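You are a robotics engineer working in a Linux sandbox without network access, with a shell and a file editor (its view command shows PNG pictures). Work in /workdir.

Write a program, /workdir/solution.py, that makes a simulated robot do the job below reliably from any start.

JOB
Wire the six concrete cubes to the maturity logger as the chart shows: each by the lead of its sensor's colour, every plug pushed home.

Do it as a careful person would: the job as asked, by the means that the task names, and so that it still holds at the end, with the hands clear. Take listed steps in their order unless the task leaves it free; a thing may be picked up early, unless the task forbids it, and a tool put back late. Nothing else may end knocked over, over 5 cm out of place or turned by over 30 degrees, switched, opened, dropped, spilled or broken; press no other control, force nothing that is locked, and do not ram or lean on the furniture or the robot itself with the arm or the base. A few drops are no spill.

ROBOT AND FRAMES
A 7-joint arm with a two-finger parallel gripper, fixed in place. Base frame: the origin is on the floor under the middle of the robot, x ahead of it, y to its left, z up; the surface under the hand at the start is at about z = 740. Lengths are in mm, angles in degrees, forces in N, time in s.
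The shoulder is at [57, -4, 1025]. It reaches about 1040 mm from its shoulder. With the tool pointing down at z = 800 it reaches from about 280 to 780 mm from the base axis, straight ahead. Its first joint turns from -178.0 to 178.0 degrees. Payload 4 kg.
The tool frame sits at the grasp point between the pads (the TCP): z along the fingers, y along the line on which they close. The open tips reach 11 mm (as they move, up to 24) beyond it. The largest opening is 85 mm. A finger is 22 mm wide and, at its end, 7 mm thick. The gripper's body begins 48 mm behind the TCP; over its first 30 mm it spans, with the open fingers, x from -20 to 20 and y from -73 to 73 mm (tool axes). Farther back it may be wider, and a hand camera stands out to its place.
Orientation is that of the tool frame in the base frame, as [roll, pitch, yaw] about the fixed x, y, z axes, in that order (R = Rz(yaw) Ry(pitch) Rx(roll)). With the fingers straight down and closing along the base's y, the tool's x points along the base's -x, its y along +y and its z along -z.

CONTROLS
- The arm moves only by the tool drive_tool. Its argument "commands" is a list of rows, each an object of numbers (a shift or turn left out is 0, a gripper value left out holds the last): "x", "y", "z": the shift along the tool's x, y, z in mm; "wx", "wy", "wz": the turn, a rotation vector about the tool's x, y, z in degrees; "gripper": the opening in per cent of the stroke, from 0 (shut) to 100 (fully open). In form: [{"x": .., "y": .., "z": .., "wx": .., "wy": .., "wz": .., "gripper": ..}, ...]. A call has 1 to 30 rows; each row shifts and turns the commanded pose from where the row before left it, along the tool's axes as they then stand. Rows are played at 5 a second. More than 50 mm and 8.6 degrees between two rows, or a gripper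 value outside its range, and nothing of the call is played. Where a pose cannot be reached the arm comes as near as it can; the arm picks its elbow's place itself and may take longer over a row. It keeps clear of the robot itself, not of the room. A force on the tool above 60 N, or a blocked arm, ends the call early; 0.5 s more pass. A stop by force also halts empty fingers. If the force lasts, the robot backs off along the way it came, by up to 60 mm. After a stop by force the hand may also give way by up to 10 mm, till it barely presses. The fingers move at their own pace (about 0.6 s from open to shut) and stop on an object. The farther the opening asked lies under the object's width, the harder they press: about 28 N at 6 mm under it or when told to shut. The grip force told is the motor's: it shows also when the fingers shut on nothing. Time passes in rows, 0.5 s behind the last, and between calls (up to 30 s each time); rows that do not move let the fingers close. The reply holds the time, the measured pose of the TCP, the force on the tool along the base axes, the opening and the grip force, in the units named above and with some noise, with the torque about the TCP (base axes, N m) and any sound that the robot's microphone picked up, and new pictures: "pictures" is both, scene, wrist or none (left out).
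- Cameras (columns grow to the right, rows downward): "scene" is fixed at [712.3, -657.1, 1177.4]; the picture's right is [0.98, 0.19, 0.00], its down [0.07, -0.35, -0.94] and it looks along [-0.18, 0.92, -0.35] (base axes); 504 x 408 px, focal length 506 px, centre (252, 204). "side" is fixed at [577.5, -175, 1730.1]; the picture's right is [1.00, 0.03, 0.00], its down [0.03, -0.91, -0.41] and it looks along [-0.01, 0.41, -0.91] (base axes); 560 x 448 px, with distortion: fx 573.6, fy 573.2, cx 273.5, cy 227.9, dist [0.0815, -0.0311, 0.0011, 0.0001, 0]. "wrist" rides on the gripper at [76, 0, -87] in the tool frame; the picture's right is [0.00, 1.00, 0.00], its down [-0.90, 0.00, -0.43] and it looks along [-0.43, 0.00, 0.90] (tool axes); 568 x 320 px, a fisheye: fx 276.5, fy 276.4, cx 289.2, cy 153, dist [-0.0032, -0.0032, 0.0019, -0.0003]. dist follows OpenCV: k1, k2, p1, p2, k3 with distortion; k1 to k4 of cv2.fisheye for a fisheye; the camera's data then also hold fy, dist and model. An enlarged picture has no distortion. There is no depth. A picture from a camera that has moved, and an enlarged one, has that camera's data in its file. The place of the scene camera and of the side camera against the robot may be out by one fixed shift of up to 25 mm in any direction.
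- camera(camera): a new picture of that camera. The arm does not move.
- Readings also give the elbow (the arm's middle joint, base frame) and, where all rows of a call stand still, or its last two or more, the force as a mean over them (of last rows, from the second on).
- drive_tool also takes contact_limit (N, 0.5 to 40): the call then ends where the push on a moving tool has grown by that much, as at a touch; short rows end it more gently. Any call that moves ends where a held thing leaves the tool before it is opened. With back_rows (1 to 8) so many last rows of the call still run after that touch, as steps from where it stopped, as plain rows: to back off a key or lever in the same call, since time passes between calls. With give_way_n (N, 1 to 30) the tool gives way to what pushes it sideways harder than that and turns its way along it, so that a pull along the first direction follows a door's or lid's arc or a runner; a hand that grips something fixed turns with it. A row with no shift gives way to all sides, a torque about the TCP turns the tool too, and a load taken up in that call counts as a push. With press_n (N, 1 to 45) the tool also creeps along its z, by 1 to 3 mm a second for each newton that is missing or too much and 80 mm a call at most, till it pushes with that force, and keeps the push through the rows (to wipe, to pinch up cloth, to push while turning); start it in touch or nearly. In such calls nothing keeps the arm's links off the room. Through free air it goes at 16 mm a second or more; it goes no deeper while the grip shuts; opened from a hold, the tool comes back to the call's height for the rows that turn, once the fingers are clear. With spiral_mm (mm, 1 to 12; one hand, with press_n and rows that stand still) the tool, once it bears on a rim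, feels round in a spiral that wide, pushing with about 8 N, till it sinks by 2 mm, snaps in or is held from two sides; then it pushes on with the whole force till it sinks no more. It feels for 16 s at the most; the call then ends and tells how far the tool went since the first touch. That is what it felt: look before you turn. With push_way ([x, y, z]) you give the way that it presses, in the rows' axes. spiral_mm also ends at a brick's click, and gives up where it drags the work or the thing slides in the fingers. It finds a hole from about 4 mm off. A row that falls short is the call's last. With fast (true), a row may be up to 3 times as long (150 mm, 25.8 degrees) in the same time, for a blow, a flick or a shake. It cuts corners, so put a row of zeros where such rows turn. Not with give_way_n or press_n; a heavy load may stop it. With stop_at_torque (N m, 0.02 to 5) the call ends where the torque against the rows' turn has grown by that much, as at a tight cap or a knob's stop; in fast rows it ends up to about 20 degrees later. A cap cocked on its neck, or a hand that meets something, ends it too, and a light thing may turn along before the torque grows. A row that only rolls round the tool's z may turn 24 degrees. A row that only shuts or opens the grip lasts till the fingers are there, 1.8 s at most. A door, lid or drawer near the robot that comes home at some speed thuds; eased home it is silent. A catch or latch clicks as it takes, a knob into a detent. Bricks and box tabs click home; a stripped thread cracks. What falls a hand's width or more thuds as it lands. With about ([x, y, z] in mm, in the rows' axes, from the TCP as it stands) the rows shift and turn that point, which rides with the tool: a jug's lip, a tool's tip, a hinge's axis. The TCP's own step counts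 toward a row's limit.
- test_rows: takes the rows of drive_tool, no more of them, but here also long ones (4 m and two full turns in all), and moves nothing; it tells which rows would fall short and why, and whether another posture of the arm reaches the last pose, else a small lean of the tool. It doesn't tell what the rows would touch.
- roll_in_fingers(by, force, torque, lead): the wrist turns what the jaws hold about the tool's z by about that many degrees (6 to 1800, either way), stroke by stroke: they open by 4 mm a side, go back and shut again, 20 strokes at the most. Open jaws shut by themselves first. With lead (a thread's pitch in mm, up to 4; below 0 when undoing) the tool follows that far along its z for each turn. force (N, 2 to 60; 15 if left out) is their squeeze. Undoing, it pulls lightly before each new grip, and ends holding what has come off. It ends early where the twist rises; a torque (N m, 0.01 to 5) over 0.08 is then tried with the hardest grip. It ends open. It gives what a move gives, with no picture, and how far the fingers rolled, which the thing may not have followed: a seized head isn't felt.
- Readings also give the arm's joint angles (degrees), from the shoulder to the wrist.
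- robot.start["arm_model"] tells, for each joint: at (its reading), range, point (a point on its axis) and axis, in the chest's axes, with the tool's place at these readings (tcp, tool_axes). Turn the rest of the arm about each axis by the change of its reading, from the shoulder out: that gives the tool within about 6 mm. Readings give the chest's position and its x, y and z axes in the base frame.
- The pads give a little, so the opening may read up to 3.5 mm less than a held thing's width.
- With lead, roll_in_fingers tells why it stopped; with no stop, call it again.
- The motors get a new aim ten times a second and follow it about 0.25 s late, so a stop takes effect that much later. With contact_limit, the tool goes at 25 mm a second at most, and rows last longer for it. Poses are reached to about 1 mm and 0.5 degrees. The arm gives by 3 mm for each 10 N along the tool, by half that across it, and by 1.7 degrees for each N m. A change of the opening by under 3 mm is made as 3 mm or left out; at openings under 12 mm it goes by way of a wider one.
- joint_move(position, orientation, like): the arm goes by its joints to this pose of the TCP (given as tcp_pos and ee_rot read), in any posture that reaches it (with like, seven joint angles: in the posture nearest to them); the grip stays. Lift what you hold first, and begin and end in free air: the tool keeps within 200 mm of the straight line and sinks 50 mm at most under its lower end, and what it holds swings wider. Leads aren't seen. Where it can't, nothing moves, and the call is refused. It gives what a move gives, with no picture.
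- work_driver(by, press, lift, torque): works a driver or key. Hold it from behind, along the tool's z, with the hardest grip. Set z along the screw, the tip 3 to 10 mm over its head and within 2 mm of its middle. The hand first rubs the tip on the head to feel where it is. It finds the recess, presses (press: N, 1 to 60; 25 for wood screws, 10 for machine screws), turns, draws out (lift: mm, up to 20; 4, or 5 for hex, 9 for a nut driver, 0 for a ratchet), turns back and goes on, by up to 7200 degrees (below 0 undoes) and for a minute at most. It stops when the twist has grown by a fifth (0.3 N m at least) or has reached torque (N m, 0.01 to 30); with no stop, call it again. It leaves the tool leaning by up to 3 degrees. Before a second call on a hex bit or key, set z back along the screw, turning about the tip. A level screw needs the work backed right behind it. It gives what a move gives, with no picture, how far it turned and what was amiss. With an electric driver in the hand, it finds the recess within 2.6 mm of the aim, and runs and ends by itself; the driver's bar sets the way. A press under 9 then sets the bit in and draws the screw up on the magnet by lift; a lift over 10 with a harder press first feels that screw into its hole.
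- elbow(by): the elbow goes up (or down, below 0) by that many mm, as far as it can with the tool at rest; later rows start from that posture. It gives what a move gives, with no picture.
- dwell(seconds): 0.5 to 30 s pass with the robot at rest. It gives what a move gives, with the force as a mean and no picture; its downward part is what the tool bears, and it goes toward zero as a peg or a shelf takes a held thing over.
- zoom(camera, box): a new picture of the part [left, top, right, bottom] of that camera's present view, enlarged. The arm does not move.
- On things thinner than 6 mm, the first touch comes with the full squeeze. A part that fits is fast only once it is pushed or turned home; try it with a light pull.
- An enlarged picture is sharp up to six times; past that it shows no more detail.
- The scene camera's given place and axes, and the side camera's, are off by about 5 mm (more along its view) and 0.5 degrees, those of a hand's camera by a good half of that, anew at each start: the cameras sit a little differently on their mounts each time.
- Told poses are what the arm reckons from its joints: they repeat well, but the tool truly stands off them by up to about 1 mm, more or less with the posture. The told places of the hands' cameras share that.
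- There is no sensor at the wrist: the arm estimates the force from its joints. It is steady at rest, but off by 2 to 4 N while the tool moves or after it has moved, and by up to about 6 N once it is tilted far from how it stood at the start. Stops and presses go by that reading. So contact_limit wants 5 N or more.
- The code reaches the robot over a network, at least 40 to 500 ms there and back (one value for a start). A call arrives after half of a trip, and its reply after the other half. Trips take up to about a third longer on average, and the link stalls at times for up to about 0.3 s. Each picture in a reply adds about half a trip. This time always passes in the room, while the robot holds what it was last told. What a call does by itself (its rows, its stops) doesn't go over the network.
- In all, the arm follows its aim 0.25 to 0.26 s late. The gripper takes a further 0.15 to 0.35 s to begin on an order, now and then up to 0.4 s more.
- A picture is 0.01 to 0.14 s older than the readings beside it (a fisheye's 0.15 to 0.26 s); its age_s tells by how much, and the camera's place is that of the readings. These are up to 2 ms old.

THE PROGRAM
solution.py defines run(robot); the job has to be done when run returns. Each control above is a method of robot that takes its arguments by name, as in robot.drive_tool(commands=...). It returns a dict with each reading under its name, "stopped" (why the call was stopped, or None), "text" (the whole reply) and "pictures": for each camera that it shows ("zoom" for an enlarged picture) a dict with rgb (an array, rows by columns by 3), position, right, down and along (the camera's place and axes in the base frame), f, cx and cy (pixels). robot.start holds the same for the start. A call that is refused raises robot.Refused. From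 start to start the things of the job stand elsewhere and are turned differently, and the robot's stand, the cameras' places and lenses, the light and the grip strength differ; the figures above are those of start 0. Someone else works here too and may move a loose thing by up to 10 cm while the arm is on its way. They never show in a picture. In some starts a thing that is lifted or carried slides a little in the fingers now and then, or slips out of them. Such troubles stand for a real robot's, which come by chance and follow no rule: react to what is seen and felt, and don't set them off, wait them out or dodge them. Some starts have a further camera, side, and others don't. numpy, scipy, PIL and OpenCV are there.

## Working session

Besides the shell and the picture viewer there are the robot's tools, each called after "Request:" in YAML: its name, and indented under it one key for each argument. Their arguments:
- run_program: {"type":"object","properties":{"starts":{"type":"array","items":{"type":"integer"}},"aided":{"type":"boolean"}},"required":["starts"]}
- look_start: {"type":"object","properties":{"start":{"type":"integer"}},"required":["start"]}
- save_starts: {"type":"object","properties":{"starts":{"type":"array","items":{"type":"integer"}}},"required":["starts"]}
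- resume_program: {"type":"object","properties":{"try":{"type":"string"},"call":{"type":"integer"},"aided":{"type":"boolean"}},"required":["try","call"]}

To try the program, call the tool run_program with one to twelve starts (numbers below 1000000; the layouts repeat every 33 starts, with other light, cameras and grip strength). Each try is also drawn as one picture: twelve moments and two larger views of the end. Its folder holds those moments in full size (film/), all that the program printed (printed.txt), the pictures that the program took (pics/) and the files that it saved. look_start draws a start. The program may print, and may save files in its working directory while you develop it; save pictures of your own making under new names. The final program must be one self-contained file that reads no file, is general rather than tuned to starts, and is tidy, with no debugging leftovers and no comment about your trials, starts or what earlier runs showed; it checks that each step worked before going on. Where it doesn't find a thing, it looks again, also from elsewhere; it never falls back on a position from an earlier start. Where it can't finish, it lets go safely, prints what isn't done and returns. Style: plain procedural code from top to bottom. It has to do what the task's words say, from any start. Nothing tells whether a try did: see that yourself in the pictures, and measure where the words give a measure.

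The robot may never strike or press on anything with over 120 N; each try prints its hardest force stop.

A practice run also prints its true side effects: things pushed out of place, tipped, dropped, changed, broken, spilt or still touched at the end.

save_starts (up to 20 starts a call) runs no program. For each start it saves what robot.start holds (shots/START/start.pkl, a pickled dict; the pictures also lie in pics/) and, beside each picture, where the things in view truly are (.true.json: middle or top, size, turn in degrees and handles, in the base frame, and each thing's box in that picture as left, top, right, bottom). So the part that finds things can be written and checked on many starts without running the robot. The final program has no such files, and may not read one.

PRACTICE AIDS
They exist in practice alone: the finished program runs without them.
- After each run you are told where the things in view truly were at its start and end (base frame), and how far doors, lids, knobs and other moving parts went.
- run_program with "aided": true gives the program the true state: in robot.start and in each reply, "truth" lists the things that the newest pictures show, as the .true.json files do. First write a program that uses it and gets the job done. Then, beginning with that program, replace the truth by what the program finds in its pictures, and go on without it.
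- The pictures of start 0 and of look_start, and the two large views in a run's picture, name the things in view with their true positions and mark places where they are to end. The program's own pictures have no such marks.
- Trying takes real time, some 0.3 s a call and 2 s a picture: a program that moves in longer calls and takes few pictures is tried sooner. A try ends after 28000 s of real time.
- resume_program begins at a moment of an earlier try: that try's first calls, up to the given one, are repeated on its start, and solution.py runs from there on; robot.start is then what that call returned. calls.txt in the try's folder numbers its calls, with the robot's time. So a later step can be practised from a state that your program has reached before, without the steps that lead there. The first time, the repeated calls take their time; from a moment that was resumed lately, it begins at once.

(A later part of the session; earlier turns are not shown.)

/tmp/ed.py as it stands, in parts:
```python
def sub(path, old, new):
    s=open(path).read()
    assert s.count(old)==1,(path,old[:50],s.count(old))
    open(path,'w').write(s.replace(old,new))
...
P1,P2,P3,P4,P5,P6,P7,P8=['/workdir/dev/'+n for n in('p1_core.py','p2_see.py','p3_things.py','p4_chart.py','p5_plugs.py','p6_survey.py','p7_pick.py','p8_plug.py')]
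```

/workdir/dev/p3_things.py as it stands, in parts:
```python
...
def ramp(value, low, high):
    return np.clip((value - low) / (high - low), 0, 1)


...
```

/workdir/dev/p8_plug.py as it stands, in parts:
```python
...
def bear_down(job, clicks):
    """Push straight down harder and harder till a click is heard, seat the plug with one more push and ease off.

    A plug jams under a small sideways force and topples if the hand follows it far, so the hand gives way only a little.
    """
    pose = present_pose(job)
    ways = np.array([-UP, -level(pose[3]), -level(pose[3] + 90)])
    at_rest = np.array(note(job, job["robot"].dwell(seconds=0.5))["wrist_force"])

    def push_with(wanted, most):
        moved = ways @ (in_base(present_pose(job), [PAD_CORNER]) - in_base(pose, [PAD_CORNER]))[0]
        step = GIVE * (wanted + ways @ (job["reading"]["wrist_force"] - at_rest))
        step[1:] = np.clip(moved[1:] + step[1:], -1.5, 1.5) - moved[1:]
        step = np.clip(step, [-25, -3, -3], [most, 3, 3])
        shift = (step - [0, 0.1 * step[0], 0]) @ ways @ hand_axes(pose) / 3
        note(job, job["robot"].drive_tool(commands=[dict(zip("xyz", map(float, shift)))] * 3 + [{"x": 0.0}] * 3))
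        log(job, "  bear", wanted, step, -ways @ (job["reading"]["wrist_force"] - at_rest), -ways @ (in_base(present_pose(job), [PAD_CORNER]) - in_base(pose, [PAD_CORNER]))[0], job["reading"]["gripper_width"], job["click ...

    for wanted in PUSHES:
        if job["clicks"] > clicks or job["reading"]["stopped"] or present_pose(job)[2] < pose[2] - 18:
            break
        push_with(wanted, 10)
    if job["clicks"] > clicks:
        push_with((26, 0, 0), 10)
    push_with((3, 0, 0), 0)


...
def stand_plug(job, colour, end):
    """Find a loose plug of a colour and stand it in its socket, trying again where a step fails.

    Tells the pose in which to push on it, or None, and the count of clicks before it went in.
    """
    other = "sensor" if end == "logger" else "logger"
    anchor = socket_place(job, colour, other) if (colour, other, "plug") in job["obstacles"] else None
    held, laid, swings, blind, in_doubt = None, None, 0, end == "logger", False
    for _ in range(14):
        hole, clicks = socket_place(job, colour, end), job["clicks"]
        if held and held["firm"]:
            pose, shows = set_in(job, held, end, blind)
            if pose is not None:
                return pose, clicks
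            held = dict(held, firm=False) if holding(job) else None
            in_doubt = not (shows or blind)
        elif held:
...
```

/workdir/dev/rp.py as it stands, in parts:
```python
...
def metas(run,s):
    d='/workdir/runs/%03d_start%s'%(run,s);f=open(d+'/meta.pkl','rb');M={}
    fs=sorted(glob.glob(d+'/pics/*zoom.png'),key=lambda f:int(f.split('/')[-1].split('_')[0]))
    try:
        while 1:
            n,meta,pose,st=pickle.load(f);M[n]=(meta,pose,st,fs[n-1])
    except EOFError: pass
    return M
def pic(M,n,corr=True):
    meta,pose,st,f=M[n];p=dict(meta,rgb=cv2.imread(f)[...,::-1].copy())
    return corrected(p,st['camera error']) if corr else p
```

```bash
cd /workdir; cat dev/p2_see.py dev/p3_things.py dev/p5_plugs.py dev/p6_survey.py dev/p9_dev.py
```

```text
# ---------------------------------------------------------------- seeing the logger

def orange_places(pictures):
    """Places where the pictures show the logger's orange, the largest patch first."""
    found = []
    for picture in pictures:
        hsv = cv2.cvtColor(cv2.GaussianBlur(picture["rgb"], (3, 3), 0), cv2.COLOR_RGB2HSV)
        mask = cv2.morphologyEx(cv2.inRange(hsv, (8, 150, 60), (20, 255, 255)), cv2.MORPH_OPEN, np.ones((3, 3)))
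        count, _, stats, middles = cv2.connectedComponentsWithStats(mask)
        for i in range(1, count):
            if sight_lines(picture, middles[i])[2] < -0.1:
                place = at_height(picture, middles[i], (BENCH_Z + LOGGER_TOP) / 2)
                area = stats[i, cv2.CC_STAT_AREA] * (np.linalg.norm(place - picture["position"]) / picture["f"]) ** 2
                if 250 < np.hypot(*place[:2]) < 850:
                    found.append((area, place))
    return [place for _, place in sorted(found, key=lambda item: -item[0])]


def socket_row(picture, near, half, angles):
    """The best match for six white rings in a row: its score, middle and heading."""
    grid = top_grid(np.array([*near[:2], LOGGER_TOP]), half, 1.0)
    grey = np.nan_to_num(sample(picture, grid).mean(2))
    radius = np.hypot(*np.mgrid[-13:14, -13:14])
    ring = cv2.GaussianBlur(((radius > 2.5) & (radius < RING_RADIUS)).astype(np.float32), (0, 0), 0.8)
    match = np.pad(cv2.matchTemplate(grey, ring, cv2.TM_CCOEFF_NORMED), 13)
    match = cv2.dilate(np.clip(match, 0, 1), np.ones((3, 3)))
    best = (0.0, near, 0.0)
    for angle in angles:
        steps = np.round((np.arange(6)[:, None] - 2.5) * SOCKET_PITCH * level(-angle)[[1, 0]]).astype(int)
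        score = np.mean([np.roll(match, step, (0, 1)) for step in steps], 0)
        if score.max() > best[0]:
            best = (score.max(), grid.reshape(-1, 3)[score.argmax()], angle)
    return best


def fit_circle(picture, near, radius, leeway):
    """A level circular edge of about this radius: its middle, its radius and the share of it seen."""
    spokes = level(np.arange(0, 360, 5.0))
    step = 0.15
    centre = np.array(near, float)
    for band in (leeway, leeway / 2, 1.2):
        radii = radius + np.arange(-band, band + step, step)
        colours = sample(picture, centre + spokes[:, None] * radii[None, :, None])
        colours = cv2.GaussianBlur(colours, (9, 1), 1.5)
        edges = np.nan_to_num(np.linalg.norm(np.gradient(colours, axis=1), axis=2))
        clear = edges.max(1) > max(1.0, 0.2 * np.percentile(edges.max(1), 80))
        if clear.sum() < 20:
            return centre, radius, 0.0
        points = spokes[clear, :2] * radii[edges.argmax(1)][clear, None]
        fit = least_squares(lambda c: np.linalg.norm(points - c[:2], axis=1) - c[2], [0, 0, radius],
                            loss="cauchy", f_scale=0.25)
        centre[:2] += fit.x[:2]
    return centre, fit.x[2], np.sum(np.abs(fit.fun) < 0.4) / len(spokes)


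def socket_places(middle, angle):
    return middle + (np.arange(6)[:, None] - 2.5) * SOCKET_PITCH * level(angle)


def ring_sighting(picture, middle, angle):
    """Which of the logger's rings show clearly, and at which pixels."""
    score, seen, _ = socket_row(picture, middle, 110, [angle])
    guess = seen if score > 0.6 and np.linalg.norm(seen - middle) < 15 else middle
    fits = [fit_circle(picture, place, RING_RADIUS, 4) for place in socket_places(guess, angle)]
    clear = [k for k, (_, radius, share) in enumerate(fits) if share > 0.6 and abs(radius - RING_RADIUS) < 0.7]
    return picture, clear, project(picture, np.array([fit[0] for fit in fits]))[clear]


def fit_logger(sightings, middle, angle):
    """The hand camera's mounting error and the logger's middle and heading, from several views."""
    def misfit(unknown):
        places = socket_places(unknown[6:9], unknown[9])
        errors = [unknown[:3] / [3, 3, 5], unknown[3:6] / 0.25, [(unknown[8] - LOGGER_TOP) / 0.1]]
        for picture, clear, pixels in sightings:
            if clear:
                scale = np.linalg.norm(middle - picture["position"]) / picture["f"]
                off = (project(corrected(picture, unknown[:6]), places[clear]) - pixels) * scale
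                errors += [off.mean(0) / 0.6, 2 * np.arcsinh((off - off.mean(0)).ravel() / 0.3)]
        return np.concatenate(errors)

    fit = least_squares(misfit, np.r_[np.zeros(6), middle, angle])
    return fit.x[:6], fit.x[6:9], fit.x[9]


# ---------------------------------------------------------------- colours and outlines

def ramp(value, low, high):
    return np.clip((value - low) / (high - low), 0, 1)


def disc(size):
    return cv2.getStructuringElement(cv2.MORPH_ELLIPSE, (size, size))


def colour_shares(rgb, usual):
    """How much each pixel looks like each lead colour, and like black; 'usual' is the bench's brightness."""
    hue, saturation, value = np.moveaxis(cv2.cvtColor(rgb.astype(np.float32), cv2.COLOR_RGB2HSV), -1, 0)
    lit = ramp(value / usual, 0.3, 0.45)
    shares = {name: lit * ramp(np.abs(wrap(hue - own)), width + 8, width) * ramp(saturation, pale, pale + 0.12)
              for name, (own, width, pale) in HUES.items()}
    yellowness = (rgb[..., :2].min(-1) - np.float32(rgb[..., 2])) / usual
    shares["yellow"] *= ramp(yellowness - np.median(yellowness[value > 0.7 * usual]), 0.1, 0.24)
    shares["white"] = ramp(saturation, 0.17, 0.09) * ramp(value / usual, 0.7, 0.9)
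    shares["black"] = ramp(value / usual, 0.62, 0.42) * ramp(saturation, 0.55, 0.4)
    return shares


def edge_directions(colours):
    """For each pixel the doubled angle of its edge, as a complex number of size 1 where the edge is clear."""
    colours = cv2.GaussianBlur(np.log(colours + 20), (0, 0), 0.8)
    slope = np.nan_to_num(np.gradient(colours, axis=1) - 1j * np.gradient(colours, axis=0))
    return (slope ** 2).sum(2) / ((np.abs(slope) ** 2).sum(2) + 6e-4)


def outline_match(edges, outline, normals):
    """How well an outline, given in pixels to the right and up, fits at each pixel."""
    reach = int(np.abs(outline).max()) + 2
    kernel = np.zeros((2 * reach + 1,) * 2, complex)
    columns, rows = np.round(outline[:, :2] * [1, -1]).astype(int).T + reach
    np.add.at(kernel, (rows, columns), np.exp(2j * np.radians(normals)) / len(outline))
    return (cv2.filter2D(edges.real.copy(), -1, kernel.real.copy(), borderType=cv2.BORDER_CONSTANT)
            + cv2.filter2D(edges.imag.copy(), -1, kernel.imag.copy(), borderType=cv2.BORDER_CONSTANT))


def peaks(score, least, apart):
    """The rows and columns of a map's peaks, the highest first."""
    score = score.astype(np.float32)
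    rows, columns = np.nonzero((score >= cv2.dilate(score, np.ones((apart, apart)))) & (score > least))
    order = np.argsort(-score[rows, columns])
    return rows[order], columns[order]


# ---------------------------------------------------------------- seeing the cubes

def sensors_in(picture, near, half):
    """The sensors round a place: discs with a dark hole. Each has its score, place and colour."""
    grid = top_grid(np.array([*near[:2], SENSOR_TOP]), half, 1.0)
    colours = sample(picture, grid)
    around = np.arange(0, 360, 3.0)
    rim = outline_match(edge_directions(colours), SENSOR_RADIUS * level(around), around)
    value = np.nan_to_num(colours.max(2))
    hole = 1 - cv2.erode(value, np.ones((5, 5))) / (cv2.blur(value, (17, 17)) + 1)
    score = rim * (0.6 + 0.4 * ramp(hole, 0.1, 0.35))
    found = []
    for row, column in zip(*peaks(score, 0.4, 41)):
        face = grid[row, column] + level(around)[:, None] * np.arange(8, 16)[:, None]
        rgb = np.nanmedian(sample(picture, face), (0, 1))
        found.append({"score": score[row, column], "place": grid[row, column], "rgb": rgb})
    return found


def colour_misfits(rgb):
    """How far a colour is from each lead colour."""
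    hue, saturation, _ = cv2.cvtColor(np.float32([[rgb]]), cv2.COLOR_RGB2HSV)[0, 0]
    misfits = {name: abs(wrap(hue - own)) / 30 + 2 * ramp(saturation, 0.25, 0.05) for name, (own, _, _) in HUES.items()}
    misfits["white"] = 8 * saturation
    return np.array([misfits[name] for name in COLOURS])


def cube_under(picture, sensor, angle):
    """The obstacle that the cube under a sensor makes, found by the edges of its top."""
    grid = top_grid(np.array([*sensor[:2], CUBE_TOP]), 95, 1.0)
    edges = edge_directions(sample(picture, grid))
    best = (-1.0, None, None)
    for facing in angle + np.arange(-44, 45, 2.0):
        normals = np.repeat(facing + np.arange(4) * 90, 45)
        outline = CUBE_SIDE / 2 * level(normals) + np.tile(np.arange(-44, 45, 2), 4)[:, None] * level(normals + 90)
        score = outline_match(edges, outline, normals)[75:116, 75:116]
        if score.max() > best[0]:
            best = (score.max(), grid[75:116, 75:116].reshape(-1, 3)[score.argmax()], facing)
    return block(best[1] - UP * CUBE_SIDE / 2, best[2], [CUBE_SIDE] * 3)


def hole_near(picture, near, leeway):
    """The socket's dark hole near a place, and how well it matches."""
    step, reach = 0.2, 35
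    grid = top_grid(near, leeway + reach * step, step)
    value = np.nan_to_num(sample(picture, grid).max(2))
    dark = np.hypot(*np.mgrid[-reach:reach + 1, -reach:reach + 1]) * step < HOLE_RADIUS
    match = cv2.matchTemplate(-value, cv2.GaussianBlur(dark.astype(np.float32), (0, 0), 2), cv2.TM_CCOEFF_NORMED)
    return grid[reach:-reach, reach:-reach].reshape(-1, 3)[match.argmax()], match.max()


# ---------------------------------------------------------------- seeing the plugs

def patch(back, front, inner, outer):
    """Points [along, across] on both sides of a plug's axis."""
    across = np.arange(inner, outer + 0.1)
    return np.stack(np.meshgrid(np.arange(back, front + 0.1), np.r_[-across, across]), -1).reshape(-1, 2)


PLUG_PATTERN = {"barrel": patch(BARREL_BACK + 1, BARREL_FRONT - 1, 0.5, 5),
                "beside": np.vstack([patch(BARREL_BACK, BARREL_FRONT, 7, 9), patch(BARREL_FRONT + 1, BARREL_FRONT + 4, 3, 7),
                                     patch(BARREL_BACK - 4, BARREL_BACK - 1, 0.5, 7)]),
                "boot": patch(BOOT_END + 2, BARREL_BACK - 1, 0.5, 2),
                "beside boot": patch(BOOT_END, BARREL_BACK - 2, 6, 8)}


def plug_score(mean_over, own, black):
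    """How much like a plug something is, from the means of two maps over the parts of the pattern."""
    body = mean_over(own, "barrel") - mean_over(own, "beside")
    boot = mean_over(black, "boot") - 0.6 * mean_over(black, "beside boot")
    return body * (0.5 + 0.5 * np.clip(boot, 0, 1))


def shares_of(picture):
    return colour_shares(picture["rgb"], np.percentile(picture["rgb"].max(2), 65))


def score_at(picture, own, black, place, pin):
    """The score for a plug at a place, with its pin along a direction."""
    across = np.cross(pin, place - picture["position"])
    axes = np.array([pin, across / np.linalg.norm(across)])
    return plug_score(lambda image, part: np.nan_to_num(sample(picture, place + PLUG_PATTERN[part][None] @ axes, image)).mean(),
                      own, black)


def plugs_in(picture, colour, near, half):
    """The plugs of a colour that lie level round a place, the clearest first."""
    shares = shares_of(picture)
    if colour != "white":
        gleam = int(5 * picture["f"] / np.linalg.norm(near - picture["position"])) * 2 + 1
        closed = cv2.morphologyEx(np.float32(shares[colour]), cv2.MORPH_CLOSE, disc(gleam))
        shares[colour] = np.where(picture["rgb"].max(2) > 235, closed, shares[colour])
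    grid = top_grid(near, half, 1.0)
    own, black = (np.nan_to_num(sample(picture, grid, shares[name])) for name in (colour, "black"))
    headings = np.arange(0, 360, 10.0)
    scores = []
    for way in headings:
        def mean_over(image, part):
            columns, rows = np.round(PLUG_PATTERN[part] @ level(np.array([way, way + 90]))[:, :2] * [1, -1]).astype(int).T + 28
            kernel = np.zeros((57, 57), np.float32)
            np.add.at(kernel, (rows, columns), 1 / len(rows))
            return cv2.filter2D(image, -1, kernel, borderType=cv2.BORDER_CONSTANT)
        scores.append(plug_score(mean_over, own, black))

    found = []
    for row, column in list(zip(*peaks(np.max(scores, 0), 0.2, 15)))[:5]:
        start = np.array([*grid[row, column, :2], headings[np.argmax([score[row, column] for score in scores])]])
        fit = minimize(lambda p: -score_at(picture, shares[colour], shares["black"], np.array([*p[:2], near[2]]), level(p[2])),
                       start, method="Nelder-Mead",
                       options={"initial_simplex": start + np.diag([1.0, 1.0, 4.0, 0.0])[:, :3], "xatol": 0.1, "fatol": 0.01})
        found.append({"colour": colour, "score": -fit.fun, "place": np.array([*fit.x[:2], near[2]]), "heading": fit.x[2]})
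    return sorted(found, key=lambda plug: -plug["score"])


def grip_seen(picture, pose, held, slides):
    """How a plug sits in the fingers, by its barrel's two rims: it may have slid along the pads or swung between them."""
    slide, swing = combinations(np.arange(*slides, 0.2), np.arange(-28, 28.1))

    def plug_at(slide, swing):
        pin = Rotation.from_euler("y", swing[:, None], degrees=True).apply(held["pin"])
        return held["middle"] - PINCH * held["pin"] + (PINCH + slide[:, None]) * pin, pin

    middles, pins = plug_at(slide, swing)
    colours = cv2.GaussianBlur(np.log(picture["rgb"] + np.float32(20)), (0, 0), 1.2)
    edges = np.sqrt(np.linalg.norm(np.gradient(colours, axis=0), axis=2))
    around = np.radians(np.arange(-50, 51, 10))[:, None]
    arcs = np.sin(around) * [0, 1, 0] + np.cos(around) * np.cross([0, 1, 0], pins)[:, None]

    def edge_at(along, radius):
        rims = (middles + along * pins)[:, None] + radius * arcs
        return np.nan_to_num(sample(picture, rims @ hand_axes(pose).T + pose[:3], edges)).mean(1)

    score = (edge_at(BARREL_FRONT - 0.3, PLUG_RADIUS) - edge_at(BARREL_FRONT - 2.5, PLUG_RADIUS) / 2
             + edge_at(BARREL_BACK + 0.9, BOOT_RADIUS) - edge_at(BARREL_BACK + 4, PLUG_RADIUS) / 2)
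    best = np.argmax(score - 0.002 * np.abs(slide) - 0.004 * np.abs(swing))
    middles, pins = plug_at(slide, swing - np.clip(0.35 * swing, -2, 2))
    return dict(held, middle=middles[best], pin=pins[best], slide=slide[best], swing=swing[best], score=score[best])


def look_at_grip(job, held, slides):
    centre = in_base(present_pose(job), [held["middle"] + np.mean(slides) * held["pin"]])[0]
    return grip_seen(close_up(job, centre, 32 + np.ptp(slides) / 2), present_pose(job), held, slides)


def sits_well(grip, leeway=0.0):
    """Whether a plug is held so that it can be set into a hole: held farther back it skews, and swung it buckles."""
    return grip["score"] > 0.62 - leeway / 50 and -5.5 - leeway < grip["slide"] < 4.3 + leeway and abs(grip["swing"]) < 11 + leeway


# ---------------------------------------------------------------- the survey

def find_logger(job):
    """Find the logger, set the bench's frame by it and measure the hand camera's mounting error."""
    around = [520 * level(way) + UP * LOGGER_TOP for way in (0.0, 35.0, -35.0, 70.0, -70.0)]
    for place in orange_places(job["robot"].start["pictures"].values())[:3] + around:
        place = place + 50 * level(heading(place))
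        score, middle, angle = socket_row(look_at(job, place, 380, 300), place, 260, np.arange(0, 180, 1.5))
        if score > 0.7:
            break
    else:
        return False
    if level(angle + 90) @ (middle - job["arm"]["shoulder"]) < 0:
        angle += 180
    place_logger(job, middle, angle)
    bearing = heading(middle - job["arm"]["shoulder"])
    views = ((0, 0, 330), (-100, 0, 230), (-50, -20, 240), (0, 35, 260), (50, -20, 240), (100, 0, 230))
    sightings = [ring_sighting(look_at(job, middle, distance, 110, slope, bearing + turn), middle, angle)
                 for turn, slope, distance in views]
    job["camera error"], middle, angle = fit_logger(sightings, middle, angle)
    place_logger(job, middle, angle)
    log(job, "logger", score, middle, angle, job["camera error"], [len(s[1]) for s in sightings], to_bench(job, job["arm"]["shoulder"]))  # DEV
    return True


def place_logger(job, middle, angle):
    job.update(origin=middle * [1, 1, 0], angle=angle, bench=np.c_[level(angle), level(angle + 90), UP])
    job["obstacles"].update(logger=bench_block(job, [-106, -50, BENCH_Z], [106, 50, LOGGER_TOP]),
                            feet=bench_block(job, [-12, -70, BENCH_Z], [12, 70, BENCH_Z + 7]),
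                            wall=bench_block(job, [-900, -900, 0], [-610, 900, 2000]))
    job["walls"] = [POST, job["obstacles"]["wall"]]
    job["obstacles"]["cubes"] = bench_block(job, [-520, -60, BENCH_Z], [520, 70, SENSOR_TOP])


def place_cube(job, colour, picture, sensor):
    job["sensors"][colour] = hole_near(picture, sensor, 4)[0]
    job["obstacles"][colour, "cube"] = cube_under(picture, job["sensors"][colour], job["angle"])
    job["obstacles"][colour, "sensor"] = block(job["sensors"][colour] - 8 * UP, job["angle"], [34, 34, 16])


def find_cubes(job):
    """Find the six sensors, tell their colours apart and note where their cubes stand."""
    seen = []
    for along, away, slope in ((-300, 10, 0), (300, 10, 0), (-220, 30, 20), (220, 30, 20), (-420, 60, 10), (420, 60, 10)):
        place = from_bench(job, [along, away, SENSOR_TOP])
        picture = look_at(job, place, 320, 220, slope, job["angle"] + 90)
        for sensor in sensors_in(picture, place, 240):
            if sensor["score"] > 0.55 and hole_near(picture, sensor["place"], 4)[1] > 0.8:
                if all(np.linalg.norm(sensor["place"] - other["place"]) > 50 for other in seen):
                    seen.append(dict(sensor, picture=picture))
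        if len(seen) >= 6:
            seen = sorted(seen, key=lambda sensor: -sensor["score"])[:6]
            for sensor, colour in zip(*linear_sum_assignment([colour_misfits(sensor["rgb"]) for sensor in seen])):
                place_cube(job, COLOURS[colour], seen[sensor]["picture"], seen[sensor]["place"])
            del job["obstacles"]["cubes"]
            log(job, "cubes", {c: to_bench(job, p)[:2].round().tolist() for c, p in job["sensors"].items()})  # DEV
            return True
    return False


def find_cube_again(job, colour):
    """Look for a sensor round the place where it last stood."""
    place = job["sensors"][colour]
    for slope in (0, 25):
        picture = look_at(job, place, 300, 190, slope, job["angle"] + 90)
        for sensor in sensors_in(picture, place, 150):
            if sensor["score"] > 0.45 and COLOURS[colour_misfits(sensor["rgb"]).argmin()] == colour:
                log(job, " cube again", sensor["score"], sensor["place"] - place)  # DEV
                place_cube(job, colour, picture, sensor["place"])
                return


def find_chart(job):
    """Read the chart and note where it stands."""
    for along, distance, slope in ((0, 440, 55), (-120, 400, 60), (120, 400, 60), (0, 550, 50), (0, 360, 65)):
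        place = from_bench(job, [along, 410, BENCH_Z + 130])
        found = read_chart(look_at(job, place, distance, 280, slope, job["angle"] + 90), job["angle"])
        if found:
            job["channels"], stand = found
            centre = on_chart(stand, 0.0, CHART_SIZE[1] / 2)
            job["obstacles"]["chart"] = block(centre + 40 * level(stand[2] + 90) - 23 * UP, stand[2],
                                              [CHART_SIZE[0] + 10, 100, CHART_SIZE[1] + 10], CHART_LEAN)
            log(job, "chart", job["channels"], to_bench(job, [*stand[:2], 0]))  # DEV
            return True
    return False


def log(job, *items):
    def short(v):
        if isinstance(v, (float, np.floating)): return '%.2f' % v
        if isinstance(v, np.ndarray): return str(np.round(v, 1).tolist())
        return str(v).replace('np.float64', '').replace('np.float32', '')
    with open('log.txt', 'a') as f:
        print('%.0f #%d' % (job['reading']['t'], job.get('n', 0)), *map(short, items), file=f)


def keep(job, picture):
    import pickle
    job['n'] = job.get('n', 0) + 1
    meta = {k: v for k, v in picture.items() if k != 'rgb'}
    state = {k: v for k, v in job.items() if k not in ('robot', 'reading', 'lens', 'clutter')}
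    with open('meta.pkl', 'ab') as f:
        pickle.dump((job['n'], meta, present_pose(job), state), f)


def moved_cubes(job, picture, along):
    out = {}
    for colour, place in job["first"].items():
        if abs(to_bench(job, place)[0] - along) < 180:
            found = [s for s in sensors_in(picture, place, 90) if np.linalg.norm(s["place"] - place) < 80]
            out[colour[0]] = round(np.linalg.norm(found[0]["place"] - place)) if found else None
    return out
```

```bash
cd /workdir; cat dev/t36.py dev/t42.py dev/t43.py dev/t44.py dev/rp.py dev/res.py dev/x4.py dev/ed.py dev/build.sh
```

```text
from t34 import *
M=metas(23,37)
for n in (49,50,54,55,56,61):
    p=pic(M,n);job=job_at(M,n)
    c=from_bench(job,[-173,149,746])
    pl=plugs_in(p,'white',c,60)
    usual=np.percentile(p['rgb'].max(2),65)
    print(n,usual,[(round(q['score'],2),to_bench(job,q['place']).round().tolist()) for q in pl], np.median(p['rgb'].reshape(-1,3),0))
    if pl:
        q=pl[0];pts=q['place']+np.arange(-12,10,3.)[None,:,None]*level(q['heading'])
        rgb=sample(p,pts)[0];print(rgb.round().astype(int).tolist(), (1-rgb.min(1)/rgb.max(1)).round(2))
from t34 import *
exec(open('dev/seat.py').read())
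rows=[];ims=[]
for run in map(int,sys.argv[1:]):
  for d in sorted(glob.glob('runs/%03d_start*'%run)):
    s=d.split('start')[1];M=metas(run,s) if run!=25 else None
    if run==25:
        f=open(d+'/meta.pkl','rb');M={};fs=sorted(glob.glob(d+'/pics/*zoom.png'),key=lambda f:int(f.split('/')[-1].split('_')[0]))
        try:
            while 1:
                n,meta,pose,st=pickle.load(f);M[n]=(meta,pose,st,fs[n-1])
        except EOFError: pass
    L=[l.replace(', ',',').split() for l in open(d+'/log.txt')]
    col,end='green','sensor'
    for i,w in enumerate(L):
        if w[2] in('==','seat'): col,end=w[3:5]
        if w[2]=='push' and float(w[3])>2 and float(w[3])<9 or w[2]=='seat':
            n=int(w[1][1:])+(w[2]=='push')
            if n not in M: continue
            job=job_at(M,n);p=pic(M,n);hole=socket_place(job,col,end)
            seen,m=socket_seen(p,hole,end);r,c=rise_at(p,seen)
            v=p['position']-hole
            rows.append((run,s,n,col[0]+end[0].upper(),int(w[5]) if w[2]=='push' else 2,np.degrees(np.arccos(v[2]/np.linalg.norm(v))),m,np.linalg.norm(seen-hole),r,c))
for e in 'LS':
    a=np.array([r[5:] for r in rows if r[4] and r[3][1]==e]);print(e,len(a));print(np.percentile(a,[0,2,10,50,90,98,100],axis=0).round(2))
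    med=np.median(a[:,3])
    for r in rows:
        if r[3][1]==e and (abs(r[8]-med)>0.7 or r[4]!=1 or r[6]<0.4 or r[9]<0.4): print('%d %s#%d %s click %d slope %.0f match %.2f off %.1f rise %.1f step %.2f'%r)
from t34 import *
# rectified poke / hole views for all insertions
out=[]
for run in (20,22,23):
  for d in sorted(glob.glob('runs/%03d_start*'%run)):
    s=d.split('start')[1];M=metas(run,s)
    L=[l.replace(', ',',').split() for l in open(d+'/log.txt')]
    for i,w in enumerate(L):
        if w[2]=='==': col,end=w[3:5]
        if w[2]=='hole': hn=int(w[1][1:])
        if w[2]=='boot' and L[i-1][2]=='poke':
            n=int(w[1][1:])
            job=job_at(M,n);hole=socket_place(job,col,end);ph=pic(M,hn)
            seen,m=hole_near(ph,hole,4 if end=='logger' else 15)
            if m>0.7: hole=seen
            out.append(dict(run=run,s=s,n=n,col=col,end=end,hole=hole,poke=pic(M,n),pose=M[n][1],over=ph,hpose=M[hn][1],held=M[n][2].get('held')))
pickle.dump(out,open('dev/pokes.pkl','wb'));print(len(out))
from t34 import *
D=pickle.load(open('dev/pokes.pkl','rb'))
R=[]
for e in D:
    p=e['poke'];side=level(heading(p['position']-e['hole'])+90)
    grid=plane_grid(e['hole']+8*UP,side,-UP,30,22,0.25)
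    sh=shares_of(p);lat=np.abs(np.arange(-120,121)*0.25);z=grid[:,0,2]-e['hole'][2]
    best=(0,'')
    for c in COLOURS:
        if c==e['col'] and e['end']=='sensor' or c=='white': continue
        m=np.nan_to_num(sample(p,grid,sh[c]))>0.5
        m=cv2.morphologyEx(np.uint8(m),cv2.MORPH_OPEN,disc(9))>0
        m=m[(z>-4)&(z<9)]
        lo=7 if c==e['col'] else 3
        a=min(m[:,(lat>lo)&(lat<22)&(np.arange(241)<120)].sum(),m[:,(lat>lo)&(lat<22)&(np.arange(241)>120)].sum())/16
        best=max(best,(a,c))
    R.append((best,e,u8(sample(p,grid))))
R.sort(key=lambda r:-r[0][0]);ims=[]
for b,e,im in R[:24]:
    cv2.putText(im,'%d %s#%d %s %.0f'%(e['run'],e['s'],e['n'],b[1][:1],b[0]),(2,170),0,0.6,(255,0,255),2);ims.append(im)
print([round(r[0][0]) for r in R[:40]]);mont(ims,'dev/a.png',6,1.2)
from ds import *
def metas(run,s):
    d='/workdir/runs/%03d_start%s'%(run,s);f=open(d+'/meta.pkl','rb');M={}
    fs=sorted(glob.glob(d+'/pics/*zoom.png'),key=lambda f:int(f.split('/')[-1].split('_')[0]))
    try:
        while 1:
            n,meta,pose,st=pickle.load(f);M[n]=(meta,pose,st,fs[n-1])
    except EOFError: pass
    return M
def pic(M,n,corr=True):
    meta,pose,st,f=M[n];p=dict(meta,rgb=cv2.imread(f)[...,::-1].copy())
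    return corrected(p,st['camera error']) if corr else p
# res.py RUN START N HELD_N file : solution.py = dev build + embedded job state + test run()
from rp import *
import base64,subprocess
run,s,n,hn,f=int(sys.argv[1]),sys.argv[2],int(sys.argv[3]),int(sys.argv[4]),sys.argv[5]
M=metas(run,s);st=dict(M[n][2]);st['held']=M[hn][2].get('held')
subprocess.run(['bash','dev/build.sh'])
open('solution.py','a').write('''
import pickle, base64
def restore(robot):
    job = pickle.loads(base64.b64decode(%r))
    job.update(robot=robot, reading=robot.drive_tool(commands=[{"x": 0.0}], pictures="wrist"), n=0)
    job["lens"] = lens_in_tool(job)
    job["clutter"] = {"corner": np.array([-600.0, 1000, 743]), "gaps": np.full((2000, 2000), 50, np.float32)}
    return job
''' % base64.b64encode(pickle.dumps(st)).decode()+open(f).read())
def run(robot):
    job = restore(robot)
    global move_joints
    mj = move_joints
    def spy(job, joints, halvings=4):
        r = mj(job, joints, halvings)
        p = present_pose(job)
        log(job, "at", to_bench(job, p[:3]).round(), round(wrap(p[3] - job["angle"])), p[4:].round())
        if job.get("spy"):
            px = project(robot.camera(camera="scene")["pictures"]["scene"], p[:3] - 50 * UP)
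            px = np.clip(px, 90, [414, 318])
            robot.zoom(camera="scene", box=[float(v) for v in (px[0] - 90, px[1] - 90, px[0] + 90, px[1] + 90)]); job["n"] += 1
            close_up(job, in_base(p, [[0, 0, 30]])[0], 75)
        return r
    move_joints = spy
    job["spy"] = True
    clicks = job["clicks"]
    pose, shows = set_in(job, job["held"], "sensor", False)
    job["spy"] = False
    job["standing"]["green", "sensor"] = pose
    finish_plug(job, "green", "sensor", clicks)
    hole = socket_place(job, "green", "sensor")
    close_up(job, hole + 15 * UP, 50)
    for colour, end in sorted(job["plugged"], key=lambda k: to_bench(job, socket_place(job, *k))[0]):
        hole = socket_place(job, colour, end)
        for slope, turn in ((-55, -90), (-55, -130)):
            look_at(job, hole + 18 * UP, 210, 40, slope, job["angle"] + turn)
            log(job, "seat", colour, end)
def sub(path, old, new):
    s=open(path).read()
    assert s.count(old)==1,(path,old[:50],s.count(old))
    open(path,'w').write(s.replace(old,new))
def between(path, a, b, new):
    s=open(path).read();i=s.index(a);j=s.index(b,i) if b else len(s)
    open(path,'w').write(s[:i]+new+s[j:])
P1,P2,P3,P4,P5,P6,P7,P8=['/workdir/dev/'+n for n in('p1_core.py','p2_see.py','p3_things.py','p4_chart.py','p5_plugs.py','p6_survey.py','p7_pick.py','p8_plug.py')]
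#!/bin/bash
cd /workdir
if [ "$1" = final ]; then cat dev/p[1-8]_*.py | grep -v '# DEV$' > solution.py; else cat dev/p[1-9]_*.py > solution.py; fi
python3 -c "import ast;ast.parse(open('solution.py').read())"; wc -l solution.py
```

```bash
cd /workdir; cat > dev/e30.py <<'EOF'
from ed import *
sub(P3,'''    shares["white"] = ramp(saturation, 0.17, 0.09) * ramp(value / usual, 0.7, 0.9)
''','''    tinge = max(0.09, np.median(saturation[value > 0.7 * usual]) - 0.15)
    shares["white"] = ramp(saturation, tinge + 0.08, tinge) * ramp(value / usual, 0.7, 0.9)
''')
sub(P8,"for _ in range(14):","for _ in range(20):")
sub(P8,"push_with((3, 0, 0), 0)","push_with((7, 0, 0), 0)")
EOF
cd dev; python3 e30.py; cd ..; bash dev/build.sh; cat dev/t34.py; head -30 dev/ds.py; python3 dev/t36.py
cat > dev/t45.py <<'EOF'
from t34 import *
for run in (23,22,20):
  for d in sorted(glob.glob('runs/%03d_start*'%run)):
    s=d.split('start')[1];M=metas(run,s);o=[]
    for n in range(1,len(M),3):
        rgb=pic(M,n)['rgb'];usual=np.percentile(rgb.max(2),65)
        h,sa,v=np.moveaxis(cv2.cvtColor(rgb.astype(np.float32),cv2.COLOR_RGB2HSV),-1,0)
        o.append(np.median(sa[v>0.7*usual]))
    print(run,s,np.percentile(o,[5,25,50,75,95,100]).round(2))
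EOF
python3 dev/t45.py
```

```text
1706 solution.py
from rp import *
import time
def job_at(M,n):
    meta,pose,st,_=M[n];job=dict(st,missed=[])
    job['reading']={'tcp_pos':pose[:3],'ee_rot':Rotation.from_matrix(hand_axes(pose)).as_euler('xyz',degrees=True),'t':0}
    return job
def draw(p,plug,near,grasp,txt,half=75,sc=2.0):
    g=top_grid(np.array([*plug['place'][:2],plug['place'][2]-3]),half,1/sc)
    im=u8(sample(p,g));px=lambda q:(int(round((q[0]-g[0,0,0])*sc)),int(round((g[0,0,1]-q[1])*sc)))
    for key,col in(('others',(0,0,0)),('plugs',(255,0,255))):
        m=np.uint8(gaps_at(near[key],g)<0.5);cs,_=cv2.findContours(m,cv2.RETR_LIST,cv2.CHAIN_APPROX_NONE);cv2.drawContours(im,cs,-1,col,1)
    for q in near['covers']: cv2.circle(im,px(q),1,(255,255,0),-1)
    for q in near['lead'][0]: cv2.circle(im,px(q),2,(0,128,255),-1)
    if grasp:
        for sy in(-1,1):
            o=grasp['opening']/2;c=in_base(grasp['pose'],[[x,sy*y,PAD_END] for x,y in((-11,o),(11,o),(11,o+7),(-11,o+7))])
            cv2.polylines(im,[np.array([px(q) for q in c])],True,(0,0,255),1)
    cv2.putText(im,txt,(2,14),0,0.5,(200,0,0),2);return im
if __name__=='__main__':
  ims=[];cnt={};T=[]
  for d in sorted(glob.glob('runs/020_start*')):
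    s=d.split('start')[1]
    if len(sys.argv)>1 and s not in sys.argv[1:]: continue
    M=metas(20,s);L=[l.replace(', ',',').split() for l in open(d+'/log.txt')]
    for i,w in enumerate(L):
        if w[2]=='==': col,end=w[3:5]
        if w[2]=='near' and w[3]!='[]' and L[i+1][2]=='take':
            if s=='17' and int(w[1][1:])>85: continue
            n=int(w[1][1:]);job=job_at(M,n);p=pic(M,n);pose=M[n][1]
            c=in_base(pose,[[0,0,20]])[0];c[2]=PLUG_Z
            pl=loose_plugs(job,p,col,c,50,0.36)
            if not pl: print(s,n,'none');continue
            plug=min(pl,key=lambda q:np.linalg.norm(q['place']-c))
            t=time.time();near=surroundings(p,plug);g=grasp_for(job,plug,p);T.append(time.time()-t)
            tk=L[i+1];old='plugging' if tk[3]=='True' else 'fetching';k=g and g['kind']
            bad=not 9<float(tk[7])<13.5
            key=(old,k,bad);cnt[key]=cnt.get(key,0)+1
            if k!=old or len(near['covers']) or bad:
                ims.append(draw(p,plug,near,g,'%s#%d %s %s>%s %d t%.0f w%.0f'%(s,n,col[0],old[0],k and k[0],g['cost'] if g else 0,float(tk[5]),float(tk[7]))))
  print(cnt,np.mean(T),len(ims));mont(ims,'dev/a.png',6)
import glob,pickle,sys,os,json
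for _f in sorted(glob.glob('/workdir/dev/p[0-9]_*.py')): exec(open(_f).read())
from mont import mont
np.set_printoptions(suppress=True,linewidth=200)
def load():
    if os.path.exists('dev/ds.pkl'): return pickle.load(open('dev/ds.pkl','rb'))
    out={}
    for f in sorted(glob.glob('runs/007_*/data.pkl')):
        D=pickle.load(open(f,'rb'));centre,angle=D.pop('frame')
        e,m,a=fit_logger([ring_sighting(D[k],centre,angle) for k in ['log%d'%i for i in range(5)]+['over']],centre,angle)
        s=int(f.split('start')[1].split('/')[0]);print(s,e.round(2),m.round(1),round(a,2))
        out[s]=({k:corrected(p,e) for k,p in D.items()},{'origin':m*[1,1,0],'bench':np.c_[level(a),level(a+90),UP],'angle':a})
    pickle.dump(out,open('dev/ds.pkl','wb'));return out
def u8(a): return np.clip(np.nan_to_num(a),0,255).astype(np.uint8)[...,::-1].copy()
49 196.0 [(np.float64(0.8), [-172.0, 151.0, 746.0]), (np.float64(0.29), [-199.0, 116.0, 746.0])] [181. 156. 126.]
[[255, 245, 229], [255, 246, 230], [255, 245, 228], [255, 243, 226], [255, 243, 226], [255, 244, 226], [255, 244, 226], [255, 244, 227]] [0.1  0.1  0.11 0.11 0.11 0.11 0.11 0.11]
50 174.0 [(np.float64(0.98), [-170.0, 151.0, 746.0]), (np.float64(0.36), [-194.0, 115.0, 746.0])] [162. 140. 109.]
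[[238, 225, 210], [239, 228, 213], [241, 228, 213], [241, 229, 213], [241, 228, 214], [239, 227, 213], [241, 228, 213], [238, 227, 210]] [0.12 0.11 0.11 0.11 0.11 0.11 0.12 0.12]
54 208.0 [(np.float64(0.93), [-173.0, 149.0, 746.0]), (np.float64(0.34), [-200.0, 114.0, 746.0])] [196. 168. 135.]
[[255, 255, 240], [254, 255, 240], [255, 255, 243], [255, 255, 243], [255, 255, 243], [255, 255, 240], [255, 255, 239], [255, 255, 240]] [0.06 0.06 0.05 0.05 0.05 0.06 0.06 0.06]
55 186.0 [(np.float64(0.93), [-171.0, 149.0, 746.0]), (np.float64(0.37), [-197.0, 112.0, 746.0])] [172. 148. 112.]
[[254, 240, 221], [252, 237, 218], [245, 229, 210], [243, 227, 208], [244, 228, 209], [246, 230, 210], [245, 229, 210], [245, 229, 210]] [0.13 0.14 0.14 0.15 0.15 0.14 0.14 0.14]
56 200.0 [(np.float64(0.77), [-172.0, 150.0, 746.0]), (np.float64(0.27), [-200.0, 116.0, 746.0])] [185. 159. 129.]
[[255, 247, 228], [255, 249, 231], [255, 249, 231], [255, 249, 232], [255, 251, 233], [255, 251, 235], [255, 251, 233], [255, 251, 234]] [0.11 0.09 0.09 0.09 0.09 0.08 0.08 0.08]
61 200.0 [(np.float64(0.92), [-173.0, 149.0, 746.0]), (np.float64(0.33), [-200.0, 114.0, 746.0])] [188. 161. 129.]
[[255, 248, 231], [255, 247, 230], [255, 252, 234], [254, 249, 232], [255, 249, 232], [255, 248, 231], [255, 247, 230], [255, 247, 230]] [0.1  0.1  0.08 0.09 0.09 0.09 0.1  0.1 ]
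23 28 [0.03 0.09 0.15 0.15 0.16 0.17]
23 29 [0.18 0.27 0.31 0.32 0.33 0.33]
23 30 [0.04 0.12 0.21 0.22 0.22 0.22]
23 31 [0.13 0.22 0.24 0.25 0.26 0.27]
23 32 [0.13 0.18 0.26 0.26 0.27 0.27]
23 34 [0.04 0.09 0.14 0.15 0.16 0.16]
23 37 [0.21 0.29 0.31 0.31 0.32 0.33]
23 38 [0.08 0.11 0.21 0.21 0.22 0.23]
23 40 [0.16 0.23 0.28 0.29 0.29 0.3 ]
23 44 [0.08 0.11 0.2  0.2  0.21 0.21]
23 50 [0.08 0.15 0.21 0.21 0.22 0.22]
23 58 [0.11 0.16 0.23 0.23 0.24 0.24]
22 21 [0.08 0.19 0.2  0.2  0.21 0.22]
22 23 [0.08 0.09 0.19 0.2  0.2  0.21]
20 12 [0.09 0.13 0.23 0.23 0.24 0.24]
20 14 [0.1  0.21 0.23 0.24 0.24 0.25]
20 16 [0.07 0.12 0.22 0.23 0.24 0.25]
20 17 [0.05 0.13 0.14 0.14 0.14 0.15]
20 20 [0.06 0.07 0.17 0.18 0.18 0.18]
20 21 [0.08 0.18 0.2  0.21 0.22 0.22]
20 22 [0.11 0.24 0.26 0.27 0.27 0.27]
20 23 [0.08 0.15 0.19 0.19 0.21 0.22]
20 24 [0.07 0.11 0.14 0.14 0.15 0.15]
20 25 [0.04 0.11 0.13 0.18 0.24 0.27]
20 26 [0.08 0.21 0.23 0.24 0.24 0.25]
20 27 [0.11 0.15 0.23 0.23 0.24 0.24]
```

```bash
cd /workdir; grep -h "way .* flips [1-9]" runs/023_start*/log.txt | wc -l; grep -h " way " runs/023_start*/log.txt | wc -l; for s in 31; do grep -n -B3 -A4 "flips [1-9]" runs/023_start$s/log.txt | cut -c1-170 | head -90; done
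```

```text
4
969
74-432 #31  grasp ('fetching', 65, False, True)
75-443 #31  take fetching touch 0.29 width 11.60 miss 2.06 up 1.20
76-444 #31  spot [-160.0, 150.0] turn -30.00 cost 34.36
77:444 #31   way 8.52 229.22 n 10 turn -30.03 flips 1 top 910.00 q [-1.0, 63.0, -52.0, 72.0, -164.0, -71.0, 87.0]
78-475 #31  laid True 1.81 11.60 swing True
79-484 #31  take plugging touch 3.43 width 12.40 miss 3.93 up 1.20
80-485 #31  spot [-80.0, 290.0] turn 15.00 cost 15.98
81-485 #31   way 1.39 13.50 n 1 turn 14.98 flips 0 top 801.10 q [48.0, 68.0, -16.0, 61.0, -110.0, -75.0, 55.0]
--
438-2217 #155 moved {'r': 2, 'g': 2, 'w': 2}
439-2217 #155   way 2.17 2.17 n 1 turn -42.21 flips 0 top 1054.06 q [55.0, -17.0, 28.0, 127.0, -157.0, -38.0, 155.0]
440-2221 #156 DOUBT white logger
441:2221 #156   way 94.43 94.43 n 5 turn 29.59 flips 1 top 1053.90 q [-1.0, 18.0, 47.0, 131.0, 105.0, -72.0, -38.0]
442-2243 #157 OPEN white logger
443-2243 #157 moved {}
444-2243 #157   way 25.77 25.77 n 4 turn -53.89 flips 0 top 1054.06 q [42.0, 45.0, 95.0, 97.0, 110.0, -67.0, -127.0]
445-2254 #158 moved {'y': 2, 'b': 1, 'p': 2}
```

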